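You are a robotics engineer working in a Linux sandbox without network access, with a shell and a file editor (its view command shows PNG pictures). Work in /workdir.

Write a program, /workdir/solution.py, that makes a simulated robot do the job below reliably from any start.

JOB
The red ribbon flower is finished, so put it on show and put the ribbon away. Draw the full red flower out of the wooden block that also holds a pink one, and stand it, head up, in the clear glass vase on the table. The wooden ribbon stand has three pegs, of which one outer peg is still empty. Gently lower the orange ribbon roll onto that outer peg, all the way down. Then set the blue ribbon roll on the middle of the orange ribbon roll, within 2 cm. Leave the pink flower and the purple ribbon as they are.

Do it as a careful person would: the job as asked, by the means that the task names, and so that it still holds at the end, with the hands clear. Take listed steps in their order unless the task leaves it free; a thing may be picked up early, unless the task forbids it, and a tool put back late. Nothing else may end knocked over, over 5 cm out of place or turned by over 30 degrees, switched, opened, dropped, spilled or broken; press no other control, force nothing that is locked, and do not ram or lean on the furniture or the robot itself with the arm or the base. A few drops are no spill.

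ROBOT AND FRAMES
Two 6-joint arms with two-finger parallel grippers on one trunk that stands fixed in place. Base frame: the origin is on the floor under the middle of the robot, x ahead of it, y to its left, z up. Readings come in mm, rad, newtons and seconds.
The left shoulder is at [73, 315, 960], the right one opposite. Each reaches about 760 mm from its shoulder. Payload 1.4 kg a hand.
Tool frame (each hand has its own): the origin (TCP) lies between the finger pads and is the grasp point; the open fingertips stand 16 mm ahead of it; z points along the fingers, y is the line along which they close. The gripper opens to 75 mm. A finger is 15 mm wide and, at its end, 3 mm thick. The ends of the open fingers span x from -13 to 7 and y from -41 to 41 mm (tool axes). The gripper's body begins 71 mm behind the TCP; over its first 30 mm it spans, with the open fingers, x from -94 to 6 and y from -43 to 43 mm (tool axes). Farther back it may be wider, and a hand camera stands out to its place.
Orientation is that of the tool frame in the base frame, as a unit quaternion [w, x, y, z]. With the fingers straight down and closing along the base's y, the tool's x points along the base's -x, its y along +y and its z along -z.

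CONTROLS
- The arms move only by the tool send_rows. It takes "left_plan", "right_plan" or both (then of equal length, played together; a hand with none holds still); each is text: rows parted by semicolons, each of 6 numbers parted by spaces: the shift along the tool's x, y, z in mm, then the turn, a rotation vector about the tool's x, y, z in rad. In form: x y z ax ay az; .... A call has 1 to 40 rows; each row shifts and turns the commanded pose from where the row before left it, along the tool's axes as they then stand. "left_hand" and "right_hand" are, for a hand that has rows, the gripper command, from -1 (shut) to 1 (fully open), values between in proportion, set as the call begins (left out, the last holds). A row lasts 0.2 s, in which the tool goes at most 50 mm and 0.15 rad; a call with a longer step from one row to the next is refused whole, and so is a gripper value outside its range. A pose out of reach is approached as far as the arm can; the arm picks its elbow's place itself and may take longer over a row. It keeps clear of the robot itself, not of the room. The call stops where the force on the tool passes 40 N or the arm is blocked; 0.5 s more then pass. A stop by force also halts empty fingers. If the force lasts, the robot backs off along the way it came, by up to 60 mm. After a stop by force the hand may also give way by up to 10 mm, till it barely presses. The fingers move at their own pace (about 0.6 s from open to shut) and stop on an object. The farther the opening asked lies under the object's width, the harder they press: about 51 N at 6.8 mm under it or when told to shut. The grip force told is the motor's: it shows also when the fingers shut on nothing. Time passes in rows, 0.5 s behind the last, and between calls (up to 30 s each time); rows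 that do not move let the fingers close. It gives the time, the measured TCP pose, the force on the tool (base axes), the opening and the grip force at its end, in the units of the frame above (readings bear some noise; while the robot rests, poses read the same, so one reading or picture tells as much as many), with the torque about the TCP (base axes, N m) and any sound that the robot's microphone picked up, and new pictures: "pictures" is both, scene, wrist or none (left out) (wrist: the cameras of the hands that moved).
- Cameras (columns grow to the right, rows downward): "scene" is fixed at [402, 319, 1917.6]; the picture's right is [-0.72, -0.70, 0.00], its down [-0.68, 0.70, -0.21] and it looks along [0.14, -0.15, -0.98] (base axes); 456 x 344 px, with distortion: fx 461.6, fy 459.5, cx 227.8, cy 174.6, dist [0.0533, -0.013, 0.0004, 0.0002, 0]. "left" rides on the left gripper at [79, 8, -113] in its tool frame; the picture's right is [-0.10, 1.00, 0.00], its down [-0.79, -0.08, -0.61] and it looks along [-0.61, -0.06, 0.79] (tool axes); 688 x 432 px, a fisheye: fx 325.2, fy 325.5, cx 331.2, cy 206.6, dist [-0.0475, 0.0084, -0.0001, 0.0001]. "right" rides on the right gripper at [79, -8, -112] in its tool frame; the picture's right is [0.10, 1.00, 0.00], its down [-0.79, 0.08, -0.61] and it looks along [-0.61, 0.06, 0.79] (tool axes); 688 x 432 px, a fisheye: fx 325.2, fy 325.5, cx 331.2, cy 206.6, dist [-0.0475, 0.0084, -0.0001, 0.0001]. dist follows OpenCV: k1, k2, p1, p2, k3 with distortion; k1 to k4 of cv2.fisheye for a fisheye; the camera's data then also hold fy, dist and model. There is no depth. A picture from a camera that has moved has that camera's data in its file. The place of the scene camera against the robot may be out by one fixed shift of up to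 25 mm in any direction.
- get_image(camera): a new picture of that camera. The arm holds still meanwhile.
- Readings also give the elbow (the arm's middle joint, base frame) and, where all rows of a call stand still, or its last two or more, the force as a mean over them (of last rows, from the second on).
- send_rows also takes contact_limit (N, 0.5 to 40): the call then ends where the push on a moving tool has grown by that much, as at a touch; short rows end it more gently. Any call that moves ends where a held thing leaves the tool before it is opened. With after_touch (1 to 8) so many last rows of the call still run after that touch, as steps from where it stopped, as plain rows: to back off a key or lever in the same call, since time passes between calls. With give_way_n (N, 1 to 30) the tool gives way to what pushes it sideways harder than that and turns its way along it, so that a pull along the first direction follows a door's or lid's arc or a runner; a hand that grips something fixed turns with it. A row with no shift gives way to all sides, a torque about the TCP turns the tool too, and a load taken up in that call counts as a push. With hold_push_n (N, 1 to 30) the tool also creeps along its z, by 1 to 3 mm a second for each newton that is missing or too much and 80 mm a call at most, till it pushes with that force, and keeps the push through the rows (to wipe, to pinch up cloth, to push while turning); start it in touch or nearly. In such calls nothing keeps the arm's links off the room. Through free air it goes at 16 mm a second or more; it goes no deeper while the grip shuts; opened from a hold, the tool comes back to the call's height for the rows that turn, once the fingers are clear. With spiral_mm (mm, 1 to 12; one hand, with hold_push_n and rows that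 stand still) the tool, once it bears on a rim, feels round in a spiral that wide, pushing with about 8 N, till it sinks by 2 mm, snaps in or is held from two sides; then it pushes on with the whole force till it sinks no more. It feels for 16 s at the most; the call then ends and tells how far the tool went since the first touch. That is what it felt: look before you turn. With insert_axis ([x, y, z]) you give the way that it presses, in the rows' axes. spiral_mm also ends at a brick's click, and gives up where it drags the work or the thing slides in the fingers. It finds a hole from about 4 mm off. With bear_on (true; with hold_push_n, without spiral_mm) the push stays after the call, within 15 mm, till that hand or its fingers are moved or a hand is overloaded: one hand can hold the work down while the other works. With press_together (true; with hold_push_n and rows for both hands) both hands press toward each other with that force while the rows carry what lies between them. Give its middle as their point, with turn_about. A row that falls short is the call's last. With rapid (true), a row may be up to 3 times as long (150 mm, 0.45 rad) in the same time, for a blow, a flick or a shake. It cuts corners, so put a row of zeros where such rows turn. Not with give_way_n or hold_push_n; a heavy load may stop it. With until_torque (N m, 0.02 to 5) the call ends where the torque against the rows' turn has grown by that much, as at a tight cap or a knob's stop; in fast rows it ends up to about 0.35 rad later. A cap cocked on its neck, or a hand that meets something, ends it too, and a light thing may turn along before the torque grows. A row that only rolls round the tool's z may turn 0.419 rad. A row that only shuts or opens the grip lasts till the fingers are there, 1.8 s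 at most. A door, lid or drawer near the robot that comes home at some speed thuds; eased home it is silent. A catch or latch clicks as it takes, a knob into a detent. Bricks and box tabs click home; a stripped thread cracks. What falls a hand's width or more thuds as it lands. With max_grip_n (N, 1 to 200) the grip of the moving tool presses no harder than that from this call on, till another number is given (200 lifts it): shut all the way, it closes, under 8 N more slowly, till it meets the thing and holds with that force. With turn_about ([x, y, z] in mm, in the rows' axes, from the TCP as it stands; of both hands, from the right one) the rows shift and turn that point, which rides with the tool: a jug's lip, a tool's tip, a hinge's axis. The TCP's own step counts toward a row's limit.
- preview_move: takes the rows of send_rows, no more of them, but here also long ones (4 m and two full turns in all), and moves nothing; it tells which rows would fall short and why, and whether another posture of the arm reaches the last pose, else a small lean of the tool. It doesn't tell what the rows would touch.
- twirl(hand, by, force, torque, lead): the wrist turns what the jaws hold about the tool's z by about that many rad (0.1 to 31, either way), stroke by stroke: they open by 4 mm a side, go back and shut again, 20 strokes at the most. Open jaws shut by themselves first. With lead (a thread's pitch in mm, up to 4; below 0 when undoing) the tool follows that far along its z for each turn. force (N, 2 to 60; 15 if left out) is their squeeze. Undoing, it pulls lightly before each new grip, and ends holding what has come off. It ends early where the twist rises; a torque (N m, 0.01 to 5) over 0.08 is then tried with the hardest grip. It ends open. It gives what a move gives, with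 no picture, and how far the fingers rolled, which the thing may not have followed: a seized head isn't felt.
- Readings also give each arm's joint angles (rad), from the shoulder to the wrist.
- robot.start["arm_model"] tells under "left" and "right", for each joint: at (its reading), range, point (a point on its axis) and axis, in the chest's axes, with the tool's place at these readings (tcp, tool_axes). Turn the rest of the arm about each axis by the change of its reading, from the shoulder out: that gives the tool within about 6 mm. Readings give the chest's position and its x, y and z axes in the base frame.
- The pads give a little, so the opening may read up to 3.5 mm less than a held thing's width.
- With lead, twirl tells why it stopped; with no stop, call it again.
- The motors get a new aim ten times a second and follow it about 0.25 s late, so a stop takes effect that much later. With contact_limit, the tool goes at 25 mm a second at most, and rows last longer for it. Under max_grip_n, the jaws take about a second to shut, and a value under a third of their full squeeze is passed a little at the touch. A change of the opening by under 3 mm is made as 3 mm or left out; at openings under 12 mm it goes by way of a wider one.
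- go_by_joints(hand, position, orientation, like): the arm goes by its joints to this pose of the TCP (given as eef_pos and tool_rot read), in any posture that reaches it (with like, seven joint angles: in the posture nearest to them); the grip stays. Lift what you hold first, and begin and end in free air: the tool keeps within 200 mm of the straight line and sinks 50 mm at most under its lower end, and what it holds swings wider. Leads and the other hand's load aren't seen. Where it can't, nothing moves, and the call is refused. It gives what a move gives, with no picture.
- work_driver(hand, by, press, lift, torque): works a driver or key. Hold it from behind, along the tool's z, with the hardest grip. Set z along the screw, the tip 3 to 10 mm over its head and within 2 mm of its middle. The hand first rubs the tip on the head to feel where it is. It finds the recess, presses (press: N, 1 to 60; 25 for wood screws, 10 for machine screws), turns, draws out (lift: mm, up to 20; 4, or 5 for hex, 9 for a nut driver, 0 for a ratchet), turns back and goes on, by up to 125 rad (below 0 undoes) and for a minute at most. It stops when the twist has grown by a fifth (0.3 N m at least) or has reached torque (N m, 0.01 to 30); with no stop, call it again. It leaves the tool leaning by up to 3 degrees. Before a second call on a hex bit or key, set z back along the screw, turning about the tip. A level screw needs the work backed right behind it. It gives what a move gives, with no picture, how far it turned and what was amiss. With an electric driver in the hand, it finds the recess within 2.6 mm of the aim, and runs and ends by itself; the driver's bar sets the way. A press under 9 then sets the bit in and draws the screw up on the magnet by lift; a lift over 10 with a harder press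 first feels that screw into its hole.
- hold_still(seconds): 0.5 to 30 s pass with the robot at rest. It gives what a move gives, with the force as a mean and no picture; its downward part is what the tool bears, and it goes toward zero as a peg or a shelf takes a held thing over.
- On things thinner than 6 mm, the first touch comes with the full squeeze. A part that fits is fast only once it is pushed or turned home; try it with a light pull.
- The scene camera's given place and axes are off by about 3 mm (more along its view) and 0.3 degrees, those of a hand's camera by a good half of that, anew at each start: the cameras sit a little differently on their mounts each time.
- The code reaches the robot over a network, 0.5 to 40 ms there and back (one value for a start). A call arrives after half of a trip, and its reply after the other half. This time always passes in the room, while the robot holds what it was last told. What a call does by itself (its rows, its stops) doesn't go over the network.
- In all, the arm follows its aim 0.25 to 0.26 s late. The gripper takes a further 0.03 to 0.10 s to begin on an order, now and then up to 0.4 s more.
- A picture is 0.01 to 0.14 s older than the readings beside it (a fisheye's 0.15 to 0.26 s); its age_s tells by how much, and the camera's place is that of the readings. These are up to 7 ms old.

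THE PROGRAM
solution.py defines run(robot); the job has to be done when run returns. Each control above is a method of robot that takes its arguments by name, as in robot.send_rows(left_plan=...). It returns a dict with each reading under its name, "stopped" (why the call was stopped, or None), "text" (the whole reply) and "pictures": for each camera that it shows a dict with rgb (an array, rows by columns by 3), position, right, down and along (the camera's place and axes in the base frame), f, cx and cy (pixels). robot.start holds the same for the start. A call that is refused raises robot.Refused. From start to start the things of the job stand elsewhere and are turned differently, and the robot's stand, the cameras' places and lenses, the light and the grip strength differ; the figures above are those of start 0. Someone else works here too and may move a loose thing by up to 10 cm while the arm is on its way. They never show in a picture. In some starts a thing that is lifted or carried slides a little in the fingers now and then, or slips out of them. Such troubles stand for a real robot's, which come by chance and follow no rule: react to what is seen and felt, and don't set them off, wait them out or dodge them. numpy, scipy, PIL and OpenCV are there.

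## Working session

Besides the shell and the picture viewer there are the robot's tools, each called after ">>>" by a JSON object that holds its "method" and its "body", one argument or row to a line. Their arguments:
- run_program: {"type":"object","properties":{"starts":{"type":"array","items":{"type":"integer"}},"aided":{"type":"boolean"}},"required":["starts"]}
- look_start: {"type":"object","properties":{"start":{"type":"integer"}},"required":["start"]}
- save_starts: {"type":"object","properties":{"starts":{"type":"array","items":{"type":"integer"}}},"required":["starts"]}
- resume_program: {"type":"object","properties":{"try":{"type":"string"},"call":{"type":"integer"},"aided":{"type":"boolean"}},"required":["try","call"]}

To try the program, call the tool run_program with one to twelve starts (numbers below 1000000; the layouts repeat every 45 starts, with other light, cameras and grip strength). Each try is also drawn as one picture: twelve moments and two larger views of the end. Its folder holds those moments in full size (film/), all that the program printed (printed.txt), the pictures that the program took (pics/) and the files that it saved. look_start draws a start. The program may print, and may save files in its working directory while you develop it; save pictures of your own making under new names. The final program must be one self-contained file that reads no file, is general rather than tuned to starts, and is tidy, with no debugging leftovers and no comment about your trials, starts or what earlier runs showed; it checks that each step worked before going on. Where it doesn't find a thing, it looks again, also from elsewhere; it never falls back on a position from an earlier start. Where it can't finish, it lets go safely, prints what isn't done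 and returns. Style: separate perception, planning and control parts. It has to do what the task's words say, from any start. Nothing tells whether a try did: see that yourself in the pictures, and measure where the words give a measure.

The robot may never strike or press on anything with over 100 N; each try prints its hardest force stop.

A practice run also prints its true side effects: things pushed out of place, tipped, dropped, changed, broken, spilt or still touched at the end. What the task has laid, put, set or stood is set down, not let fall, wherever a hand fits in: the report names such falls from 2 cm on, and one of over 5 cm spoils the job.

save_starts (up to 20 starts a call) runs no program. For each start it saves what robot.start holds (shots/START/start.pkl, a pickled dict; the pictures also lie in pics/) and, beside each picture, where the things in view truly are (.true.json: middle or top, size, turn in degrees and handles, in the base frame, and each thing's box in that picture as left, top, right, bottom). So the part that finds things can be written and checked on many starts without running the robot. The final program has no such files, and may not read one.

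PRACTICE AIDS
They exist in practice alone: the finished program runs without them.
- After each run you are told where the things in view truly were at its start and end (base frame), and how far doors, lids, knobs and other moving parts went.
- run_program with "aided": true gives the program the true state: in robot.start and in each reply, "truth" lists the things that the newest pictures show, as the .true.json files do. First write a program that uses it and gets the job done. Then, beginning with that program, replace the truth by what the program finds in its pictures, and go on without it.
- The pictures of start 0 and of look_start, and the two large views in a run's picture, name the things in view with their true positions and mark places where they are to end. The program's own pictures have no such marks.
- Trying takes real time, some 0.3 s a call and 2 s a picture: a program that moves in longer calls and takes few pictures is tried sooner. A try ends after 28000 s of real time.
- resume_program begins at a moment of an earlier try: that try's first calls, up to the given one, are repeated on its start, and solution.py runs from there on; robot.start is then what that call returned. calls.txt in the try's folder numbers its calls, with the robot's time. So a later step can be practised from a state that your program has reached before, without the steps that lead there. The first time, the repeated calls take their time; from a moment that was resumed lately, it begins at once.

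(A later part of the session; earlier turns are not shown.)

```bash
cd /workdir && cat src/14_outline.py src/20_plan.py
```

```text
# ----------------------------------------------------------------------------
# Perception: fitting outlines in the hand's pictures
# ----------------------------------------------------------------------------

# Points of an edge in a thing's own frame, with the edge's direction and the way from its dark
# side to its light side; the mix of R, G and B that shows it, the dark side's colour, and how far
# in mm the real edge may stray from this ideal one.
Edge = namedtuple("Edge", "points along outward mix colour stray")
Fit = namedtuple("Fit", "at axes support")
GREY, WOOD_ON_GREY, DARK_WOOD = (0.3, 0.4, 0.3), (-0.9, 0, 1), (-0.3, 0, 1)


def straight_edge(start, end, outward, count, *looks):
    points = start + np.linspace(0.05, 0.95, count)[:, None] * (end - start)
    return Edge(points, np.tile(unit(end - start), (count, 1)), np.tile(outward, (count, 1)), *looks)


def round_edge(middle, radius, angles, outward, *looks):
    ways = heading(angles)
    return Edge(middle + ways * np.reshape(radius, (-1, 1)), np.cross(UP, ways), ways * outward, *looks)


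def cylinder_edges(eye, foot, radius, height, counts, *looks):
    """The outline of an upright cylinder as seen from the eye: both sides, the top and the bottom."""
    towards = np.arctan2(*(eye - foot)[1::-1])
    graze = np.arccos(min(radius / max(level_distance(eye, foot), 1e-6), 1))
    edges = [straight_edge(foot + way * radius, foot + way * radius + UP * height, way, counts[0], *looks)
             for way in heading(towards + np.array([-graze, graze]))]
    spread = (np.arange(counts[1]) + 0.5) / counts[1] * 1.8 - 0.9
    for z, far_side in ((height, eye[2] > foot[2] + height), (0, eye[2] < foot[2])):
        angles = towards + (np.pi + spread * (np.pi - graze) if far_side else spread * graze)
        arc = round_edge(foot + UP * z, radius, angles, 1, *looks)
        edges.append(arc._replace(outward=arc.outward + UP * (1 if z else -1)))
    return edges


def box_edges(eye, half, height, *looks):
    """The four rounded edges that outline a box which is seen from above."""
    edges = []
    for axis in (0, 1):
        for side in (-1, 1):
            way, along = np.eye(3)[axis] * side, np.eye(3)[1 - axis] * half[1 - axis]
            facing = eye @ way > half[axis]
            middle = way * (half[axis] - BEVEL) + UP * (BEVEL if facing else height - BEVEL)
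            outward = unit(np.cross(along, middle - eye))
            outward *= np.sign(outward @ (way + UP * (-1 if facing else 1)))
            middle = middle + BEVEL * outward
            edges.append(straight_edge(middle - along, middle + along, outward, int(half[1 - axis] / 2), *looks))
    return edges


def block_outline(eye):
    edges = box_edges(eye, BLOCK_HALF, BLOCK_HEIGHT, WOOD_ON_GREY, "wood", 0.2)
    corners = np.array([[x, y, 0] for x in (-1, 1) for y in (-1, 1)]) * np.r_[BLOCK_HALF - BEVEL, 0]
    left = unit(np.cross(UP, -eye))
    for way in (left, -left):
        corner = max(corners, key=lambda each: unit((each - eye) * [1, 1, 0]) @ way) + BEVEL * way
        edges.append(straight_edge(corner, corner + UP * BLOCK_HEIGHT, way, 15, WOOD_ON_GREY, "wood", 0.2))
    return edges


def rim_outline(eye):
    angles = np.linspace(0, 2 * np.pi, 60, endpoint=False)
    return [round_edge(UP * VASE_HEIGHT, VASE_RADIUS + way, angles, way, GREY, None, 0.3) for way in (-1, 1)]


def stand_outline(eye, rolls_on_peg=0):
    edges = box_edges(eye, STAND_HALF, STAND_HEIGHT, WOOD_ON_GREY, "wood", 0.15)
    for place, rolls in ((-1, rolls_on_peg), (0, 0), (1, 1)):
        foot = np.array([place * PEG_PITCH, 0, STAND_HEIGHT + rolls * ROLL_HEIGHT])
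        *sides, top, bottom = cylinder_edges(eye, foot, PEG_RADIUS, PEG_TOP - foot[2], (22, 3),
                                             DARK_WOOD, "wood", 0.1)
        edges += sides + [top._replace(mix=WOOD_ON_GREY)] + ([] if rolls else [bottom])
    return edges


def top_in_sight(eye):
    """Whether a roll's top shows to an eye at this place in the roll's frame."""
    return unit(eye - UP * ROLL_HEIGHT)[2] > 0.075


def roll_outline(eye, name, lifted):
    """The roll's frame lies in the middle of its underside.  Once it is lifted, its outer winding sags."""
    roll = ROLLS[name]
    edges = []
    for edge in cylinder_edges(eye, np.zeros(3), roll.radius, roll.height, (12, 30), roll.mix, name, 0.15):
        ways = unit(edge.points * [1, 1, 0])
        angles = np.degrees(np.arctan2(ways[:, 1], ways[:, 0]))
        bulge = np.interp(angles, (0, roll.end_arc), (0.7, roll.end_gap), left=0, right=0)
        stray = np.where(bulge > 0, 1.5, 0.5) if lifted else edge.stray
        edges.append(edge._replace(points=edge.points + ways * bulge[:, None], stray=stray + 0.4 * bulge))
    if top_in_sight(eye):
        top, angles = UP * roll.height, np.linspace(0, 2 * np.pi, 48, endpoint=False)
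        radius = sum(size * np.cos(k * angles + phase) for k, (size, phase) in enumerate(roll.core))
        core = round_edge(top, radius, angles, -1, roll.mix, None, 0.1)
        edges.append(core._replace(along=unit(np.roll(core.points, -1, 0) - np.roll(core.points, 1, 0))))
        edges.append(round_edge(top, HOLE_RADIUS, angles[::2], 1, GREY, None, 0.1))
    return edges


def trace_edge(view, pose, edge, reach):
    """For each point of the edge: where it is found in the picture, the normal there, and whether it is."""
    points = pose.at + edge.points @ pose.axes.T
    pixels = view.project(points)
    along = unit(view.project(points + 0.2 * edge.along @ pose.axes.T) - pixels + 1e-9)
    normal = along[:, ::-1] * [1, -1]
    outward = view.project(points + 0.2 * edge.outward @ pose.axes.T) - pixels
    normal *= np.sign((normal * outward).sum(1))[:, None]
    steps = np.arange(-reach - 2, reach + 2.01, 0.25 if reach < 4 else 0.5)
    line = pixels[:, None] + steps[:, None] * normal[:, None]
    values = sum(read_pixels(view.mixed(edge.mix), line + k * along[:, None]) for k in (-1, 0, 1)) / 3
    gap = int(round(1 / (steps[1] - steps[0])))
    rise = slope = values[:, 3 * gap:-gap] - values[:, gap:-3 * gap]
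    offsets = steps[2 * gap:-2 * gap]
    if edge.colour:
        colour = read_pixels(view.colour(edge.colour), line)
        rise = rise * colour[:, :-4 * gap] * (1 - 0.5 * colour[:, 4 * gap:])
    best = np.argmax(rise * np.exp(-0.5 * (offsets / reach) ** 2), 1)
    close = np.abs(offsets - offsets[best][:, None]) < 2
    weights = np.maximum(slope - 0.6 * np.where(close, slope, 0).max(1)[:, None], 0) * close
    shift = weights @ offsets / np.maximum(weights.sum(1), 1e-9)
    visible = view.inside(pixels, 4)
    found = visible & (rise[np.arange(len(best)), best] > 0.02) & (np.abs(shift) < reach - 0.3)
    return pixels + normal * shift[:, None], normal, found, visible


def free_play(shift, lean, spin):
    """How far a guessed pose may be out: in mm, in its lean and in its turn about the upright."""
    return np.diag([shift, shift, shift, lean, lean, spin])


def roll_play(view, guess, shift, lean):
    """A roll that is seen edge-on tells neither how far away it is nor how it leans that way."""
    play = free_play(shift, lean, 0.1)
    if not top_in_sight((view.origin - guess.at) @ guess.axes):
        sight = unit(at_height(guess.at - view.origin, 0))
        for part, way in ((slice(0, 3), sight), (slice(3, 6), np.cross(UP, sight))):
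            play[part] -= np.outer(way, way) @ play[part]
    return play


def fit_outline(view, guess, outline, reaches, play):
    """Move a thing from its guessed pose, within its play, till its outline lies on the picture's edges."""
    pose, state = Pose(guess.at, guess.axes), np.zeros(6)

    def moved(shares):
        by = play @ shares
        return Pose(guess.at + by[:3], turn(by[3:]) @ guess.axes)

    for reach in reaches:
        edges = outline((view.origin - pose.at) @ pose.axes)
        traces = [trace_edge(view, pose, edge, reach) for edge in edges]
        targets, normals, found, visible = (np.concatenate(part) for part in zip(*traces))
        points = np.concatenate([edge.points for edge in edges])
        stray = np.concatenate([np.zeros(len(edge.points)) + edge.stray for edge in edges])
        stray = np.hypot(0.2, stray * view.focal[0] / np.linalg.norm(pose.at - view.origin))

        def misses(shares):
            at, axes = moved(shares)
            return ((view.project(at + points @ axes.T) - targets) * normals).sum(1)

        for width in (reach / 2, reach / 4, reach / 8, reach / 8):
            miss = misses(state)
            slopes = np.stack([misses(state + step) - miss for step in np.eye(6) * 1e-3], 1) * 1e3
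            weights = found / (stray ** 2 + (miss / np.maximum(width / stray, 1)) ** 2) / 4
            normal_matrix = slopes.T @ (slopes * weights[:, None]) + np.eye(6)
            state = state - np.linalg.solve(normal_matrix, slopes.T @ (weights * miss) + state)
        pose = moved(state)
    agree = found & (np.abs(misses(state)) < np.minimum(2 * stray, 2))
    return Fit(*pose, agree.sum() / max(visible.sum(), 60))


def best_fit(view, guesses, outline, reaches, play):
    """The fit from the guess that does best, made good from there."""
    best = max((fit_outline(view, guess, outline, reaches, play) for guess in guesses), key=lambda fit: fit.support)
    return fit_outline(view, best, outline, (3, 2.5, 2.5), play)


def fit_roll(view, name, guess, turns):
    """The pose of a roll that lies; which way its loose end points is tried at these turns from the guess."""
    guesses = [Pose(guess.at, guess.axes @ turn(UP * by)) for by in turns]
    outline = partial(roll_outline, name=name, lifted=False)
    return best_fit(view, guesses, outline, (12, 7, 4, 3), roll_play(view, guess, 7, 0.04))


def fit_held_roll(view, name, guess, pinch):
    """The pose of a roll in the fingers; it may have slid down or swung about the line of their pinch."""
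    outline, play = partial(roll_outline, name=name, lifted=True), roll_play(view, guess, 3, 0.06)
    fit = fit_outline(view, guess, outline, (4, 3, 2.5, 2.5), play)
    if fit.support > 0.62:
        return fit
    middle, guesses = guess.axes[:, 2] * 0.75 * ROLL_HEIGHT, []
    turns = (0, -0.27, 0.27) if top_in_sight((view.origin - guess.at) @ guess.axes) else (0,)
    for down, swing, spin in product((0, 6, 12), turns, turns):
        swung = turn(pinch * swing)
        guesses.append(Pose(guess.at + middle - swung @ middle - UP * down, swung @ guess.axes @ turn(UP * spin)))
    slid = best_fit(view, guesses, outline, (10, 6, 4, 3), play)
    return slid if slid.support > fit.support + 0.12 else fit


def fit_near(view, guess, outline, spread):
    """The pose of an upright thing that may lie so many mm from the guess."""
    shifts = [np.zeros(3), *(heading(np.arange(6) * np.pi / 3) * spread)][:7 if spread else 1]
    guesses = [Pose(guess.at + shift, guess.axes) for shift in shifts]
    return best_fit(view, guesses, outline, (24, 16, 10, 6, 4, 2.5), free_play(12, 0.04, 0.08))


def find_stem(view, low, high, span):
    """The two points, each moved sideways by up to span onto a thin dark line; None if there is no such line."""
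    aside, offsets = unit(np.cross(high - low, low - view.origin)), np.arange(-span, span, 0.25)
    shares = np.linspace(0, 1, 50)[:, None]
    strip = (low + shares * (high - low))[:, None] + offsets[:, None] * aside
    left, middle, right = (view.sample(view.grey, strip + by * aside) for by in (-3, 0, 3))
    seen = (left > 0) & (right > 0)
    dark = seen * ramp(1 - middle / np.maximum(np.minimum(left, right), 0.05), 0, 0.9)
    ends = np.stack(np.meshgrid(*[np.arange(len(offsets))] * 2), -1).reshape(-1, 2)
    cells = np.rint(ends[:, 0] + shares * (ends[:, 1] - ends[:, 0])).astype(int)
    score = np.take_along_axis(dark, cells, 1).sum(0) / max(seen.any(1).sum(), 15)
    if score.max() < 0.3:
        return None
    moves = offsets[ends[score > 0.95 * score.max()]].mean(0)
    return low + moves[0] * aside, high + moves[1] * aside


def find_glass(view, rim):
    """The middle of the vase's rim near this guess, from close by and below it; None if the vase is not there."""
    grey = np.log(cv2.GaussianBlur(view.grey, (0, 0), 0.9) + 0.1)
    across, down = (np.abs(cv2.Sobel(grey, -1, *order)) / 8 for order in ((1, 0), (0, 1)))
    upright, level = (cv2.blur(cv2.dilate(ramp(a - 0.5 * b, 0.003, 0.015), np.ones((3, 3))), (3, 3))
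                      for a, b in ((across, down), (down, across)))
    towards = np.arctan2(*(view.origin - rim)[1::-1])
    graze = np.arccos(VASE_BORE / level_distance(view.origin, rim))
    lines = [(level, heading(towards + np.linspace(-0.85, 0.85, 16) * graze) * VASE_BORE, 4 * UP),
             (level, -heading(towards + np.linspace(-1.2, 1.2, 16)) * VASE_BORE, -4 * UP)]
    lines += [(upright, way * VASE_BORE - np.linspace(2, 36, 10)[:, None] * UP, 4 * way)
              for way in heading(towards + np.array([-graze, graze]))]
    ahead = -heading(towards)
    shifts = np.array(list(product(np.arange(-14, 15, 2), np.arange(-18, 19, 1.5), np.arange(-15, 16, 1.5))))
    middles, scores = rim + shifts @ [ahead, np.cross(UP, ahead), UP], 0
    for lean in (-0.06, 0, 0.06):
        placed = [(image, middles[:, None] + points @ turn(ahead * lean).T, beside) for image, points, beside in lines]
        shares = [(view.sample(image, at) - 0.4 * view.sample(image, at + beside)).mean(1) for image, at, beside in placed]
        scores = np.maximum(scores, (np.mean(shares, 0) + np.sort(shares, 0)[1]) / 2)
    return middles[np.argmax(scores)] if scores.max() > 0.6 else None


# ----------------------------------------------------------------------------
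# Planning: the arms' reach, the room round them, and paths
# ----------------------------------------------------------------------------

SHOULDERS = {"left": np.array([60.0, 300.0, 960.0]), "right": np.array([60.0, -300.0, 960.0])}
SHOULDER_AHEAD, UPPER_ARM, FOREARM, FOREARM_BEND, WRIST_LINK = 20.0, 264.0, 252.2, 0.240, 74.0
LONGEST_SPAN, SPAN_PER_RAD = 509.0, 43.0
WRIST_IN_TOOL = np.array([-44.0, 0.0, -166.4])
JOINT_LOW = np.array([-1.9, -0.9, -1.53, -1.53, -1.53, -2.05])
JOINT_HIGH = np.array([1.9, 2.05, 1.2, 1.53, 1.53, 2.05])
HOME_ANGLES = np.radians([0, 26.7, 3.3, 59.7, 0, 0])
FULL_OPENING = 75.0

# Balls that fill the gripper: x, y, z in the tool's frame and the radius.  A finger's y counts from its pad.
FINGER_BALLS = np.array([[-2, 2, 6, 10], [-11, 5, -20, 18], [-14, 11, -52, 20], [-45, 10, -55, 20], [-76, 10, -64, 20]], float)
HAND_BALLS = np.array([[-44, 0, -88, 50], [-44, 0, -135, 31], [-44, 0, -166, 34], [10, 0, -115, 16], [45, 0, -115, 16],
                       [79, 0, -115, 23]], float)
NO_LOAD = np.zeros((0, 4))

# The offsets tell how far the true angles of the six joints lie from those that the motors read.
Arm = namedtuple("Arm", "shoulder offsets")
# An upright prism: a rectangle with its corners rounded by radius, between two heights over the table.
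Prism = namedtuple("Prism", "pose half radius low high")


def tool_axes(azimuth, tilt):
    """The tool with its fingers closing level, leaning by tilt from straight down towards the azimuth."""
    ahead = heading(azimuth)
    z, y = np.sin(tilt) * ahead - np.cos(tilt) * UP, np.cross(UP, ahead)
    return np.stack([np.cross(y, z), y, z], -1)


def bearing(arm, point):
    return np.arctan2(*(point - arm.shoulder)[1::-1])


def peg_foot(stand, place=-1):
    return stand.at + stand.axes @ [place * PEG_PITCH, 0, STAND_HEIGHT]


def obstacles(things, without=()):
    """The prisms that the things take up."""
    def post(at, radius, low, high):
        return Prism(Pose(at, np.eye(3)), np.zeros(2), radius, low, high)

    prisms, head = [], FOOT_HEIGHT + STEM_LENGTH
    for name, place in things.items():
        if name in without:
            continue
        if name == "stand":
            prisms.append(Prism(place, STAND_HALF, 0, 0, STAND_HEIGHT))
            prisms += [post(peg_foot(place, k), PEG_RADIUS, 0, PEG_TOP) for k in (0, 1)]
            prisms += [] if "peg" in without else [post(peg_foot(place), PEG_RADIUS, 0, PEG_TOP)]
        elif name == "block":
            prisms.append(Prism(place, BLOCK_HALF, 0, 0, BLOCK_HEIGHT))
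        elif name == "vase":
            prisms.append(post(place, VASE_RADIUS + 2, 0, VASE_HEIGHT))
        elif name in ("red", "pink"):
            prisms += [post(place, 5, 0, head), post(place, 0.7 * HEAD_RADIUS, head, head + HEAD_HEIGHT),
                       post(place, HEAD_RADIUS, head + 0.4 * HEAD_HEIGHT, head + HEAD_HEIGHT)]
        else:
            prisms.append(post(place, 33, 0, ROLL_HEIGHT + (STAND_HEIGHT if name == "purple" else 0)))
    return prisms


def solve_arm(arm, poses):
    """For each pose: the joint angles, the elbow, the wrist's pitch joint, and how far the arm could still stretch."""
    wrist = poses.at + poses.axes @ WRIST_IN_TOOL - arm.shoulder
    yaw = np.arctan2(wrist[:, 1], wrist[:, 0])
    out = heading(yaw)
    x, y, z = (np.einsum("nij,nj->ni", np.stack([out, np.cross(UP, out), out * 0 + UP], 1), poses.axes[..., k])
               for k in range(3))
    pitch = np.arctan2(-z[:, 2], z[:, 0])
    ahead = np.hypot(wrist[:, 0], wrist[:, 1]) - SHOULDER_AHEAD - WRIST_LINK * np.cos(pitch)
    rise = wrist[:, 2] + WRIST_LINK * np.sin(pitch)
    span = np.hypot(ahead, rise)

    def corner(a, b, opposite):
        return np.arccos(np.clip((a * a + b * b - opposite * opposite) / (2 * a * b), -1, 1))

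    shoulder = np.pi / 2 - np.arctan2(rise, ahead) - corner(UPPER_ARM, span, FOREARM)
    elbow = np.pi / 2 + FOREARM_BEND - corner(UPPER_ARM, FOREARM, span)
    angles = np.column_stack([yaw, shoulder, elbow, pitch - shoulder - elbow, np.arcsin(np.clip(z[:, 1], -1, 1)),
                              np.arctan2(x[:, 1], y[:, 1])])

    def in_room(ahead, rise):
        return arm.shoulder + out * (SHOULDER_AHEAD + ahead)[:, None] + UP * rise[:, None]

    return (angles, in_room(UPPER_ARM * np.sin(shoulder), UPPER_ARM * np.cos(shoulder)), in_room(ahead, rise),
            LONGEST_SPAN - span - SPAN_PER_RAD * arm.offsets[2])


def tool_pose(arm, angles):
    yaw, shoulder, elbow, wrist, swing, roll = angles
    slopes = np.array([0, shoulder - np.pi / 2, shoulder + elbow - FOREARM_BEND, shoulder + elbow + wrist])
    links = np.array([SHOULDER_AHEAD, UPPER_ARM, FOREARM, WRIST_LINK])
    axes = turn(UP * yaw) @ Rotation.from_euler("YZX", [slopes[3], swing, roll]).as_matrix() @ tool_axes(0.0, np.pi / 2)
    return Pose(arm.shoulder + heading(yaw) * (links @ np.cos(slopes)) - UP * (links @ np.sin(slopes))
                - axes @ WRIST_IN_TOOL, axes)


def offset_arm(side, offsets):
    """The arm whose joints are out by these angles.  It is set up so that its tool's place is right at home."""
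    plain = Arm(SHOULDERS[side], np.zeros(6))
    shift = tool_pose(plain, HOME_ANGLES).at - tool_pose(plain, HOME_ANGLES + offsets).at
    return Arm(plain.shoulder + shift, offsets)


def same_readings(pose, arm, other):
    """Where the other arm's tool is when its motors read as those of this arm do at this pose."""
    angles = solve_arm(arm, Pose(pose.at[None], pose.axes[None]))[0][0]
    return carried(relative(pose, tool_pose(arm, angles)), tool_pose(other, angles - arm.offsets + other.offsets))


def within_reach(arm, poses):
    """The poses, with the tool laid a little flatter where the arm could not stretch so far otherwise."""
    right = unit(np.cross(poses.at - arm.shoulder, UP))
    for _ in range(3):
        short = np.clip(1.5 - solve_arm(arm, poses)[3], 0, 8)
        poses = Pose(poses.at, turn(right * short[:, None] / 200) @ poses.axes)
    return poses


def room(arm, poses, prisms, opening=FULL_OPENING, load=NO_LOAD):
    """For each pose: the least gap between the arm and the things, and the leeway that its joints have left, in mm."""
    angles, elbow, wrist, stretch = solve_arm(arm, poses)
    angles = angles - arm.offsets
    leeway = np.minimum(np.minimum(angles - JOINT_LOW, JOINT_HIGH - angles).min(1) * 200, stretch * 1.5)
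    fingers = FINGER_BALLS + [0, opening / 2, 0, 0]
    balls = np.vstack([fingers, fingers * [1, -1, 1, 1], load, HAND_BALLS])
    centres = poses.at[:, None] + balls[:, :3] @ poses.axes.transpose(0, 2, 1)
    forearm = wrist[:, None] + np.linspace(0, 0.6, 5)[:, None] * (elbow - wrist)[:, None]
    centres = np.hstack([centres, (centres[:, -4:-3] + wrist[:, None]) / 2, forearm])
    radii = np.r_[balls[:, 3], [34, 35, 31, 31, 31, 31]]
    may_go_low = 22.0 * (np.arange(len(radii)) < len(balls) - len(HAND_BALLS))
    gaps = centres[..., 2] - radii - TABLE_Z + may_go_low
    trunk = np.hypot(np.maximum(centres[..., 0] - 115, 0), np.maximum(centres[..., 2] - 960, 0)) - radii
    gaps[:, :len(balls)] = np.minimum(gaps, trunk)[:, :len(balls)]
    for pose, half, radius, low, high in prisms:
        aside = np.linalg.norm(np.maximum(np.abs((centres - pose.at) @ pose.axes[:, :2]) - half, 0), axis=-1) - radius
        above = np.abs(centres[..., 2] - TABLE_Z - (low + high) / 2) - (high - low) / 2
        outside = np.hypot(np.maximum(aside, 0), np.maximum(above, 0)) + np.minimum(np.maximum(aside, above), 0)
        gaps = np.minimum(gaps, outside - radii + may_go_low * (high <= STAND_HEIGHT))
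    return gaps.min(1), leeway


def station(point, azimuth, tilt, back=0.0, up=0.0, swerve=0.0):
    """The tool's pose so far back from the point and above it; with a swerve, it comes in on a curve."""
    return Pose(point - heading(azimuth - 2 * swerve) * back + UP * up, tool_axes(azimuth + swerve, tilt))


def best_azimuth(arm, point, tilt, stations, prisms, opening=FULL_OPENING, load=NO_LOAD, dislike=None):
    """The merit and the azimuth from which the tool has most room at all these stations."""
    direct = bearing(arm, point)
    azimuths = direct + np.radians(np.arange(-111, 112, 3))
    least = np.min([room(arm, station(point, azimuths, tilt, *each), prisms, opening, load) for each in stations], (0, 1))
    merit = 30 * np.tanh(least / 30) + np.minimum(least, 0) - 2 * (azimuths - direct) ** 2
    if dislike is not None:
        merit -= dislike(azimuths)
    return merit.max(), azimuths[np.argmax(merit)]


def spaced(poses_at, step):
    """A path, without its first pose, cut into pieces no longer than step."""
    at, axes = poses_at(np.linspace(0, 1, 9)[:, None])
    shifts = np.linalg.norm(np.diff(at, axis=0), axis=1)
    turns = np.linalg.norm(turn_vector(axes[:-1].transpose(0, 2, 1) @ axes[1:]), axis=1)
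    count = int(8 * max(shifts.max() / step, turns.max() / (0.0025 * step + 0.02))) + 1
    return poses_at(np.arange(1, count + 1)[:, None] / count)


def straight(start, goal, step):
    by = turn_vector(start.axes.T @ goal.axes)
    return spaced(lambda share: Pose(start.at + (goal.at - start.at) * share, start.axes @ turn(by * share)), step)


def joined(paths):
    return Pose(*(np.concatenate(part) for part in zip(*paths)))


def to_polar(arm, pose):
    """The wrist's bearing and distance from the shoulder and its height, and the tool's axes against the arm's plane."""
    wrist = pose.at + pose.axes @ WRIST_IN_TOOL
    yaw = bearing(arm, wrist)
    return np.array([yaw, level_distance(wrist, arm.shoulder), wrist[2]]), turn(-UP * yaw) @ pose.axes


def from_polar(arm, wrist, axes):
    axes = turn(UP * wrist[..., :1]) @ axes
    at = at_height(arm.shoulder, 0) + heading(wrist[..., 0]) * wrist[..., 1:2] + UP * wrist[..., 2:]
    return Pose(at - axes @ WRIST_IN_TOOL, axes)


def sweep(arm, start, goal, step):
    """The path on which the wrist describes an arc about the shoulder."""
    (first, first_axes), (last, last_axes) = to_polar(arm, start), to_polar(arm, goal)
    by = turn_vector(first_axes.T @ last_axes)
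    return spaced(lambda share: from_polar(arm, first + (last - first) * share, first_axes @ turn(by * share)), step)


def first_safe(options):
    """The first option whose risk, which it begins with, is nil; else the one with the least."""
    best = (np.inf,)
    for option in options:
        if option[0] < best[0]:
            best = option
        if best[0] == 0:
            break
    return best


def route(arm, start, goal, prisms, step, opening=FULL_OPENING, load=NO_LOAD):
    """The lowest path from start to goal that keeps well clear of the things: up, across and down."""
    ends = Pose(np.array([start.at, goal.at]), np.array([start.axes, goal.axes]))
    end_gaps, end_leeway = room(arm, ends, prisms, opening, load)
    if end_gaps[1] < -15:
        raise Trouble("there is no room for the arm where it is to go")

    def risk(a, b):
        path = sweep(arm, a, b, 12)
        gaps, leeway = room(arm, path, prisms, opening, load)
        wanted = np.minimum((end_gaps - 2 + 0.25 * np.linalg.norm(path.at[:, None] - ends.at, axis=-1)).min(1), 35)
        return max(0, (wanted - gaps - 2 * np.minimum(gaps - min(end_gaps.min(), 3), 0)).max(),
                   3 * (min(end_leeway.min() - 2, 8) - leeway.min()))

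    def above(end, z):
        if z <= end.at[2]:
            return 0, end
        wrist, axes = to_polar(arm, end)
        vias = (from_polar(arm, wrist + [yaw, out, z - end.at[2] - 150 * tip], turn([0, -tip, 0]) @ axes)
                for tip, out, yaw in product((0, 0.35, 0.7), (0, -30, 30, -60, -110, -160), (0, -0.15, 0.15)))
        return first_safe((risk(end, via), via) for via in vias)

    def across(z):
        (going_up, first), (coming_down, last) = above(start, z), above(goal, z)
        return max(going_up, risk(first, last), coming_down), first, last

    least, first, last = first_safe(across(z) for z in (0, 850, 900, 950, 1000, 1050, 1100, 1150, 1200))
    if least > 45:
        raise Trouble("there is no free way for the arm")
    return joined(sweep(arm, a, b, step) for a, b in ((start, first), (first, last), (last, goal)) if a is not b)
```

```bash
cd /workdir && cat src/22_tasks.py src/30_control.py
```

```text
# ----------------------------------------------------------------------------
# Planning: how to take and to bring each thing
# ----------------------------------------------------------------------------

# The stem is taken so far above its foot and so far ahead of the TCP, where the fingers stay clear of the petals.
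STEM_GRIP, STEM_AHEAD, STEM_OPENING = 123.0, 3.0, 50.0
STEM_APPROACH = 75.0
STEM_DRAW = 60.0
VASE_LEAN = np.radians(11)
VASE_AHEAD, VASE_HOVER = 4.0, STEM_GRIP + 30
# A roll is taken near the fingertips, where the camera sees its top: so far above its underside and behind its axis.
ROLL_GRIP, ROLL_AHEAD = 25.5, 6.0
HOVER = 24.0
CAMERA_IN_TOOL = np.array([79.0, 0.0, -112.5])
LOOK_ABOVE_TOOL = np.radians(18)

Plan = namedtuple("Plan", "merit azimuth tilt swerve", defaults=(0.0,))


def flower_load():
    """Balls that fill the flower in the fingers, in the tool's frame."""
    head = STEM_LENGTH - STEM_GRIP + HEAD_HEIGHT / 2
    stem = [[down, 0, STEM_AHEAD, 12] for down in np.linspace(20, STEM_GRIP - 10, 5)]
    return np.array(stem + [[-head, 0, STEM_AHEAD, HEAD_RADIUS]])


def roll_load(tilt):
    """Balls that fill a roll in the fingers, in the tool's frame."""
    ring = heading(np.linspace(0, 2 * np.pi, 8, endpoint=False)) * 20 + [ROLL_AHEAD, 0, ROLL_HEIGHT / 2 - ROLL_GRIP]
    return np.column_stack([ring @ tool_axes(0.0, tilt), np.full(len(ring), 14)])


def plan_look(arm, target, distance, dips, azimuth, prisms, load=NO_LOAD):
    """A pose near this azimuth from which the camera looks down at the target, clear of the fingers."""
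    options = []
    for rank, dip in enumerate(np.radians(dips)):
        tilt = np.pi / 2 - dip - LOOK_ABOVE_TOOL
        camera = tool_axes(0.0, tilt) @ CAMERA_IN_TOOL
        back, up = distance * np.cos(dip) + camera[0], distance * np.sin(dip) - camera[2]
        merit, best = best_azimuth(arm, target, tilt, [(back, up)], prisms, load=load,
                                   dislike=lambda azimuths: 8 * (azimuths - azimuth) ** 2)
        options.append((merit - 2 * rank, station(target, best, tilt, back, up)))
    merit, pose = max(options, key=lambda option: option[0])
    if merit < -15:
        raise Trouble("the hand's camera cannot be brought into place")
    return pose


def plan_stem_grip(arm, things):
    point, prisms, plans = things["red"] + UP * (FOOT_HEIGHT + STEM_GRIP), obstacles(things, ["red"]), []
    for tilt, swerve in product(np.radians([93, 90, 87]), np.radians([0, -10, 10])):
        stations = [(STEM_APPROACH * share + STEM_AHEAD, 0, swerve * share) for share in (1, 0.5, 0)]
        merit, azimuth = best_azimuth(arm, point, tilt, stations + [(STEM_AHEAD, STEM_DRAW)], prisms, STEM_OPENING)
        plans.append(Plan(merit - 15 * abs(swerve) + 50 * (tilt - np.pi / 2), azimuth, tilt, swerve))
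    return max(plans)


def plan_vase_entry(arm, tilt, things):
    """The flower will lean away from the hand, which should be away from the pink flower too."""
    def crowding(azimuths):
        heads = things["vase"] + heading(azimuths) * 70
        return 0.5 * np.maximum(2 * HEAD_RADIUS + 20 - np.linalg.norm(heads - things["pink"], axis=1), 0)

    stations = [(-VASE_AHEAD, up) for up in (VASE_HOVER, VASE_HOVER / 2, 0)] + [(30, 10), (70, 20)]
    prisms = obstacles(things, ["red", "vase"])
    point = things["vase"] + UP * VASE_HEIGHT
    return Plan(*best_azimuth(arm, point, tilt, stations, prisms, STEM_OPENING, dislike=crowding), tilt)


def plan_flower(arms, things):
    """The side whose arm has most room both at the block and at the vase."""
    merits = {}
    for side, arm in arms.items():
        grip = plan_stem_grip(arm, things)
        merits[side] = min(grip.merit, plan_vase_entry(arm, grip.tilt - VASE_LEAN, things).merit)
    side = max(merits, key=merits.get)
    if merits[side] < -20:
        raise Trouble("neither arm reaches both the flower and the vase")
    return side


def plan_roll_grip(arm, tilt, name, things, roll=None):
    """If the roll's pose is known, no finger should come down on its loose end, which would push it aside."""
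    def on_loose_end(azimuths):
        if roll is None:
            return 0
        fingers = np.degrees(azimuths + np.pi / 2 - np.arctan2(*roll.axes[1::-1, 0])) % 180
        return np.interp(fingers, (0, ROLLS[name].end_arc + 10, ROLLS[name].end_arc + 28), (0, 1.2 * ROLLS[name].end_gap, 0))

    stations = [(ROLL_AHEAD, 0), (ROLL_AHEAD, 25), (ROLL_AHEAD + 12, 50)]
    point = things[name] + UP * ROLL_GRIP
    return Plan(*best_azimuth(arm, point, tilt, stations, obstacles(things, [name]), dislike=on_loose_end), tilt)


def plan_threading(arm, tilt, name, things):
    """The other pegs should be in the camera's sight, and not behind the roll."""
    foot, row = peg_foot(things["stand"]), things["stand"].axes[:, 0]
    point = foot + UP * (ROLL_GRIP + (ROLL_HEIGHT if name == "blue" else 0))
    top = TABLE_Z + PEG_TOP + ROLL_GRIP + HOVER / 2 - point[2]
    stations = [(ROLL_AHEAD, top), (ROLL_AHEAD, top / 2), (ROLL_AHEAD, 0), (ROLL_AHEAD + 35, 30)]
    return Plan(*best_azimuth(arm, point, tilt, stations, obstacles(things, [name, "peg", "orange"]),
                              dislike=lambda azimuths: 12 * (heading(azimuths) @ row - 0.35) ** 2), tilt)


def plan_roll(arms, name, things):
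    """The side and the tilt for a roll; the less tilt, the better the camera sees its hole."""
    options = []
    for (side, arm), degrees in product(arms.items(), [*range(32, 44, 2), *range(44, 58)]):
        tilt = np.radians(degrees)
        merit = min(plan_roll_grip(arm, tilt, name, things).merit, plan_threading(arm, tilt, name, things).merit)
        options.append((merit - np.interp(degrees, (32, 42, 46, 58), (0, 3, 8, 62)), merit, side, tilt))
    _, merit, side, tilt = max(options)
    if merit < -30:
        raise Trouble(f"neither arm reaches both the {name} roll and the peg")
    return side, tilt


def plan_lay_down(arm, things):
    """The tool's pose that lays the flower on the roomiest of the spots between the things."""
    places, tilt = [position(place) for place in things.values()], np.radians(12)
    spots = [at_height(a + (b - a) * share, TABLE_Z + 32) for a, b in combinations(places, 2) for share in (0.35, 0.65)]
    stations, prisms = [(0, 0), (0, 50)], obstacles(things)
    options = [(best_azimuth(arm, spot, tilt, stations, prisms, load=flower_load()), spot) for spot in spots]
    (_, azimuth), spot = max(options, key=lambda option: option[0])
    return station(spot, azimuth, tilt)


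# ----------------------------------------------------------------------------
# Control: one arm, its gripper and its camera
# ----------------------------------------------------------------------------

ROWS_PER_CALL = 36
STILL_ROW = "0 0 0 0 0 0"
TRAVEL, CAREFUL, SLOW = 36.0, 14.0, 5.0
HOP_HEIGHT = 20.0

# How far the joints' offsets may be out at first, and how far they seem to drift between two pictures.
OFFSET_SPREAD = np.diag(np.radians([1.0, 1.0, 1.0, 3.5, 3.5, 3.5]) ** 2)
OFFSET_DRIFT = np.diag(np.radians([0.15, 0.2, 0.2, 0.3, 0.3, 0.3]) ** 2)


class Hand:
    """An arm.  Its soft joints trail the commanded pose, and the true tool lies a little off the read one."""

    def __init__(self, robot, side):
        self.robot, self.side, self.reply = robot, side, robot.start
        self.arm = self.read_arm = offset_arm(side, np.zeros(6))
        self.spread = OFFSET_SPREAD
        self.command = self._read_pose()
        self.opening = FULL_OPENING
        self.holding, self.load = None, NO_LOAD

    def _read_pose(self):
        w, x, y, z = self.reply[self.side + "_tool_rot"]
        return Pose(np.array(self.reply[self.side + "_eef_pos"], float), Rotation.from_quat([x, y, z, w]).as_matrix())

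    @property
    def pose(self):
        return same_readings(self._read_pose(), self.read_arm, self.arm)

    @property
    def aim(self):
        return same_readings(self.command, self.read_arm, self.arm)

    @property
    def lag(self):
        """How far the tool stands over its commanded height."""
        return self.pose.at[2] - self.aim.at[2]

    @property
    def width(self):
        return self.reply[self.side + "_gripper_width"]

    def _row(self, pose):
        """The row that brings the command to this pose, rounded as the robot rounds it."""
        step = relative(same_readings(pose, self.arm, self.read_arm), self.command)
        shift, by = np.round(step.at, 1), np.round(turn_vector(step.axes), 3)
        self.command = carried(Pose(shift, turn(by)), self.command)
        return " ".join(f"{value:.3f}" for value in (*shift, *by))

    def _send(self, poses, still, **options):
        rows, commands = [], [self.command]
        for pose in poses:
            rows.append(self._row(pose))
            commands.append(self.command)
        try:
            self.reply = self.robot.send_rows(**{self.side + "_plan": ";".join(rows + [STILL_ROW] * still)}, **options)
        except self.robot.Refused as refusal:
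            self.command = commands[0]
            raise Trouble(f"the {self.side} arm refused a move: {refusal}") from refusal
        read, out_of_reach = self._read_pose(), "out of reach" in self.reply["text"]
        if out_of_reach:
            self.command = read
        elif self.reply["stopped"]:
            on_the_way = [Pose(*pose) for ends in zip(commands, commands[1:]) for pose in zip(*straight(*ends, 0.5))]
            self.command = min(commands + on_the_way, key=lambda command: np.linalg.norm(command.at - read.at))
        return not (self.reply["stopped"] or out_of_reach)

    def follow(self, path, **options):
        """Command these poses, a row each; False if the arm stopped short."""
        poses = [Pose(*pose) for pose in zip(*within_reach(self.arm, path))]
        return all(self._send(poses[first:first + ROWS_PER_CALL], first + ROWS_PER_CALL >= len(poses), **options)
                   for first in range(0, len(poses), ROWS_PER_CALL))

    def nudge(self, shift, by=np.zeros(3), step=CAREFUL, **options):
        """Shift and turn the command, in the base's axes."""
        return self.follow(straight(self.aim, Pose(self.aim.at + shift, turn(by) @ self.aim.axes), step), **options)

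    def hop(self, shift, by):
        """Nudge by way of a loop from above, which leaves the joints' friction the same each time."""
        start, axes = self.aim, turn(by) @ self.aim.axes
        top = start.at + shift + UP * HOP_HEIGHT
        aside = top + heading(bearing(self.arm, top) + 0.75 * np.pi) * 12
        corners = [start] + [Pose(at, axes) for at in (at_height(start.at, top[2]), aside, top, start.at + shift)]
        return self.follow(joined(straight(*ends, step) for ends, step in zip(zip(corners, corners[1:]), (7, 5, 4, 3))))

    def settle(self, goal, tolerance, **options):
        """Lead the command on till the tool itself is at the goal; its height may be out by twice as much."""
        for gain in (1, 0.9, 0.7, 0.7, 0.6, 0.6, 0.5, 0.5, 0.5):
            shift, by = goal.at - self.pose.at, turn_vector(goal.axes @ self.pose.axes.T)
            if np.linalg.norm(shift * [1, 1, 0.5]) < tolerance and np.linalg.norm(by) < 0.015 * tolerance:
                return True
            if not self.nudge(gain * shift, gain * by, **options):
                break
        return False

    def touch_down(self, z):
        """Go down from well above to this height, or till the tool stays behind because its load has come to rest."""
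        self.nudge(UP * (z + 15 - self.pose.at[2]), step=SLOW)
        free_lag = self.lag
        for _ in range(12):
            if self.pose.at[2] < z + 1 or self.lag > free_lag + 6 or not self.nudge(-UP * 3, step=2):
                return

    def grip(self, opening, force=200):
        self.opening = opening
        self._send([], 5, max_grip_n=force, **{self.side + "_hand": 2 * opening / FULL_OPENING - 1})

    def release(self, opening):
        self.grip(opening)
        self.holding, self.load = None, NO_LOAD

    def look(self):
        """A new picture, with its camera where it truly is."""
        view = View(self.robot.get_image(camera=self.side)["pictures"][self.side])
        view.origin, view.axes = carried(relative(Pose(view.origin, view.axes), self._read_pose()), self.pose)
        return view

    def level(self, view, seen, doubt, facing=None):
        """Learn the joints' offsets from a thing that stands upright on the table; the view and the thing follow.

        doubt tells how far the picture may be out in the thing's lean, and facing where its x axis is known to point.
        """
        before, read, first = self.pose, self._read_pose(), self.arm.offsets
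        if facing is not None and facing @ seen.axes[:, 0] < np.cos(0.17):
            facing = None

        def misses(offsets):
            thing = carried(relative(seen, before), same_readings(read, self.read_arm, offset_arm(self.side, offsets)))
            turned = 0 if facing is None else np.cross(facing, thing.axes[:, 0])[2]
            return np.r_[thing.axes[:2, 2] / doubt, (thing.at[2] - TABLE_Z) / 3, turned / 0.012]

        offsets, spread = first, self.spread + OFFSET_DRIFT
        for _ in range(2):
            miss = misses(offsets)
            slopes = np.stack([misses(offsets + step) - miss for step in np.eye(6) * 1e-4], 1) * 1e4
            gain = spread @ slopes.T @ np.linalg.inv(slopes @ spread @ slopes.T + np.eye(len(miss)))
            offsets = first - gain @ (miss + slopes @ (first - offsets))
        self.arm, self.spread = offset_arm(self.side, offsets), spread - gain @ slopes @ spread
        view.origin, view.axes = carried(relative(Pose(view.origin, view.axes), before), self.pose)
        return carried(relative(seen, before), self.pose)
```

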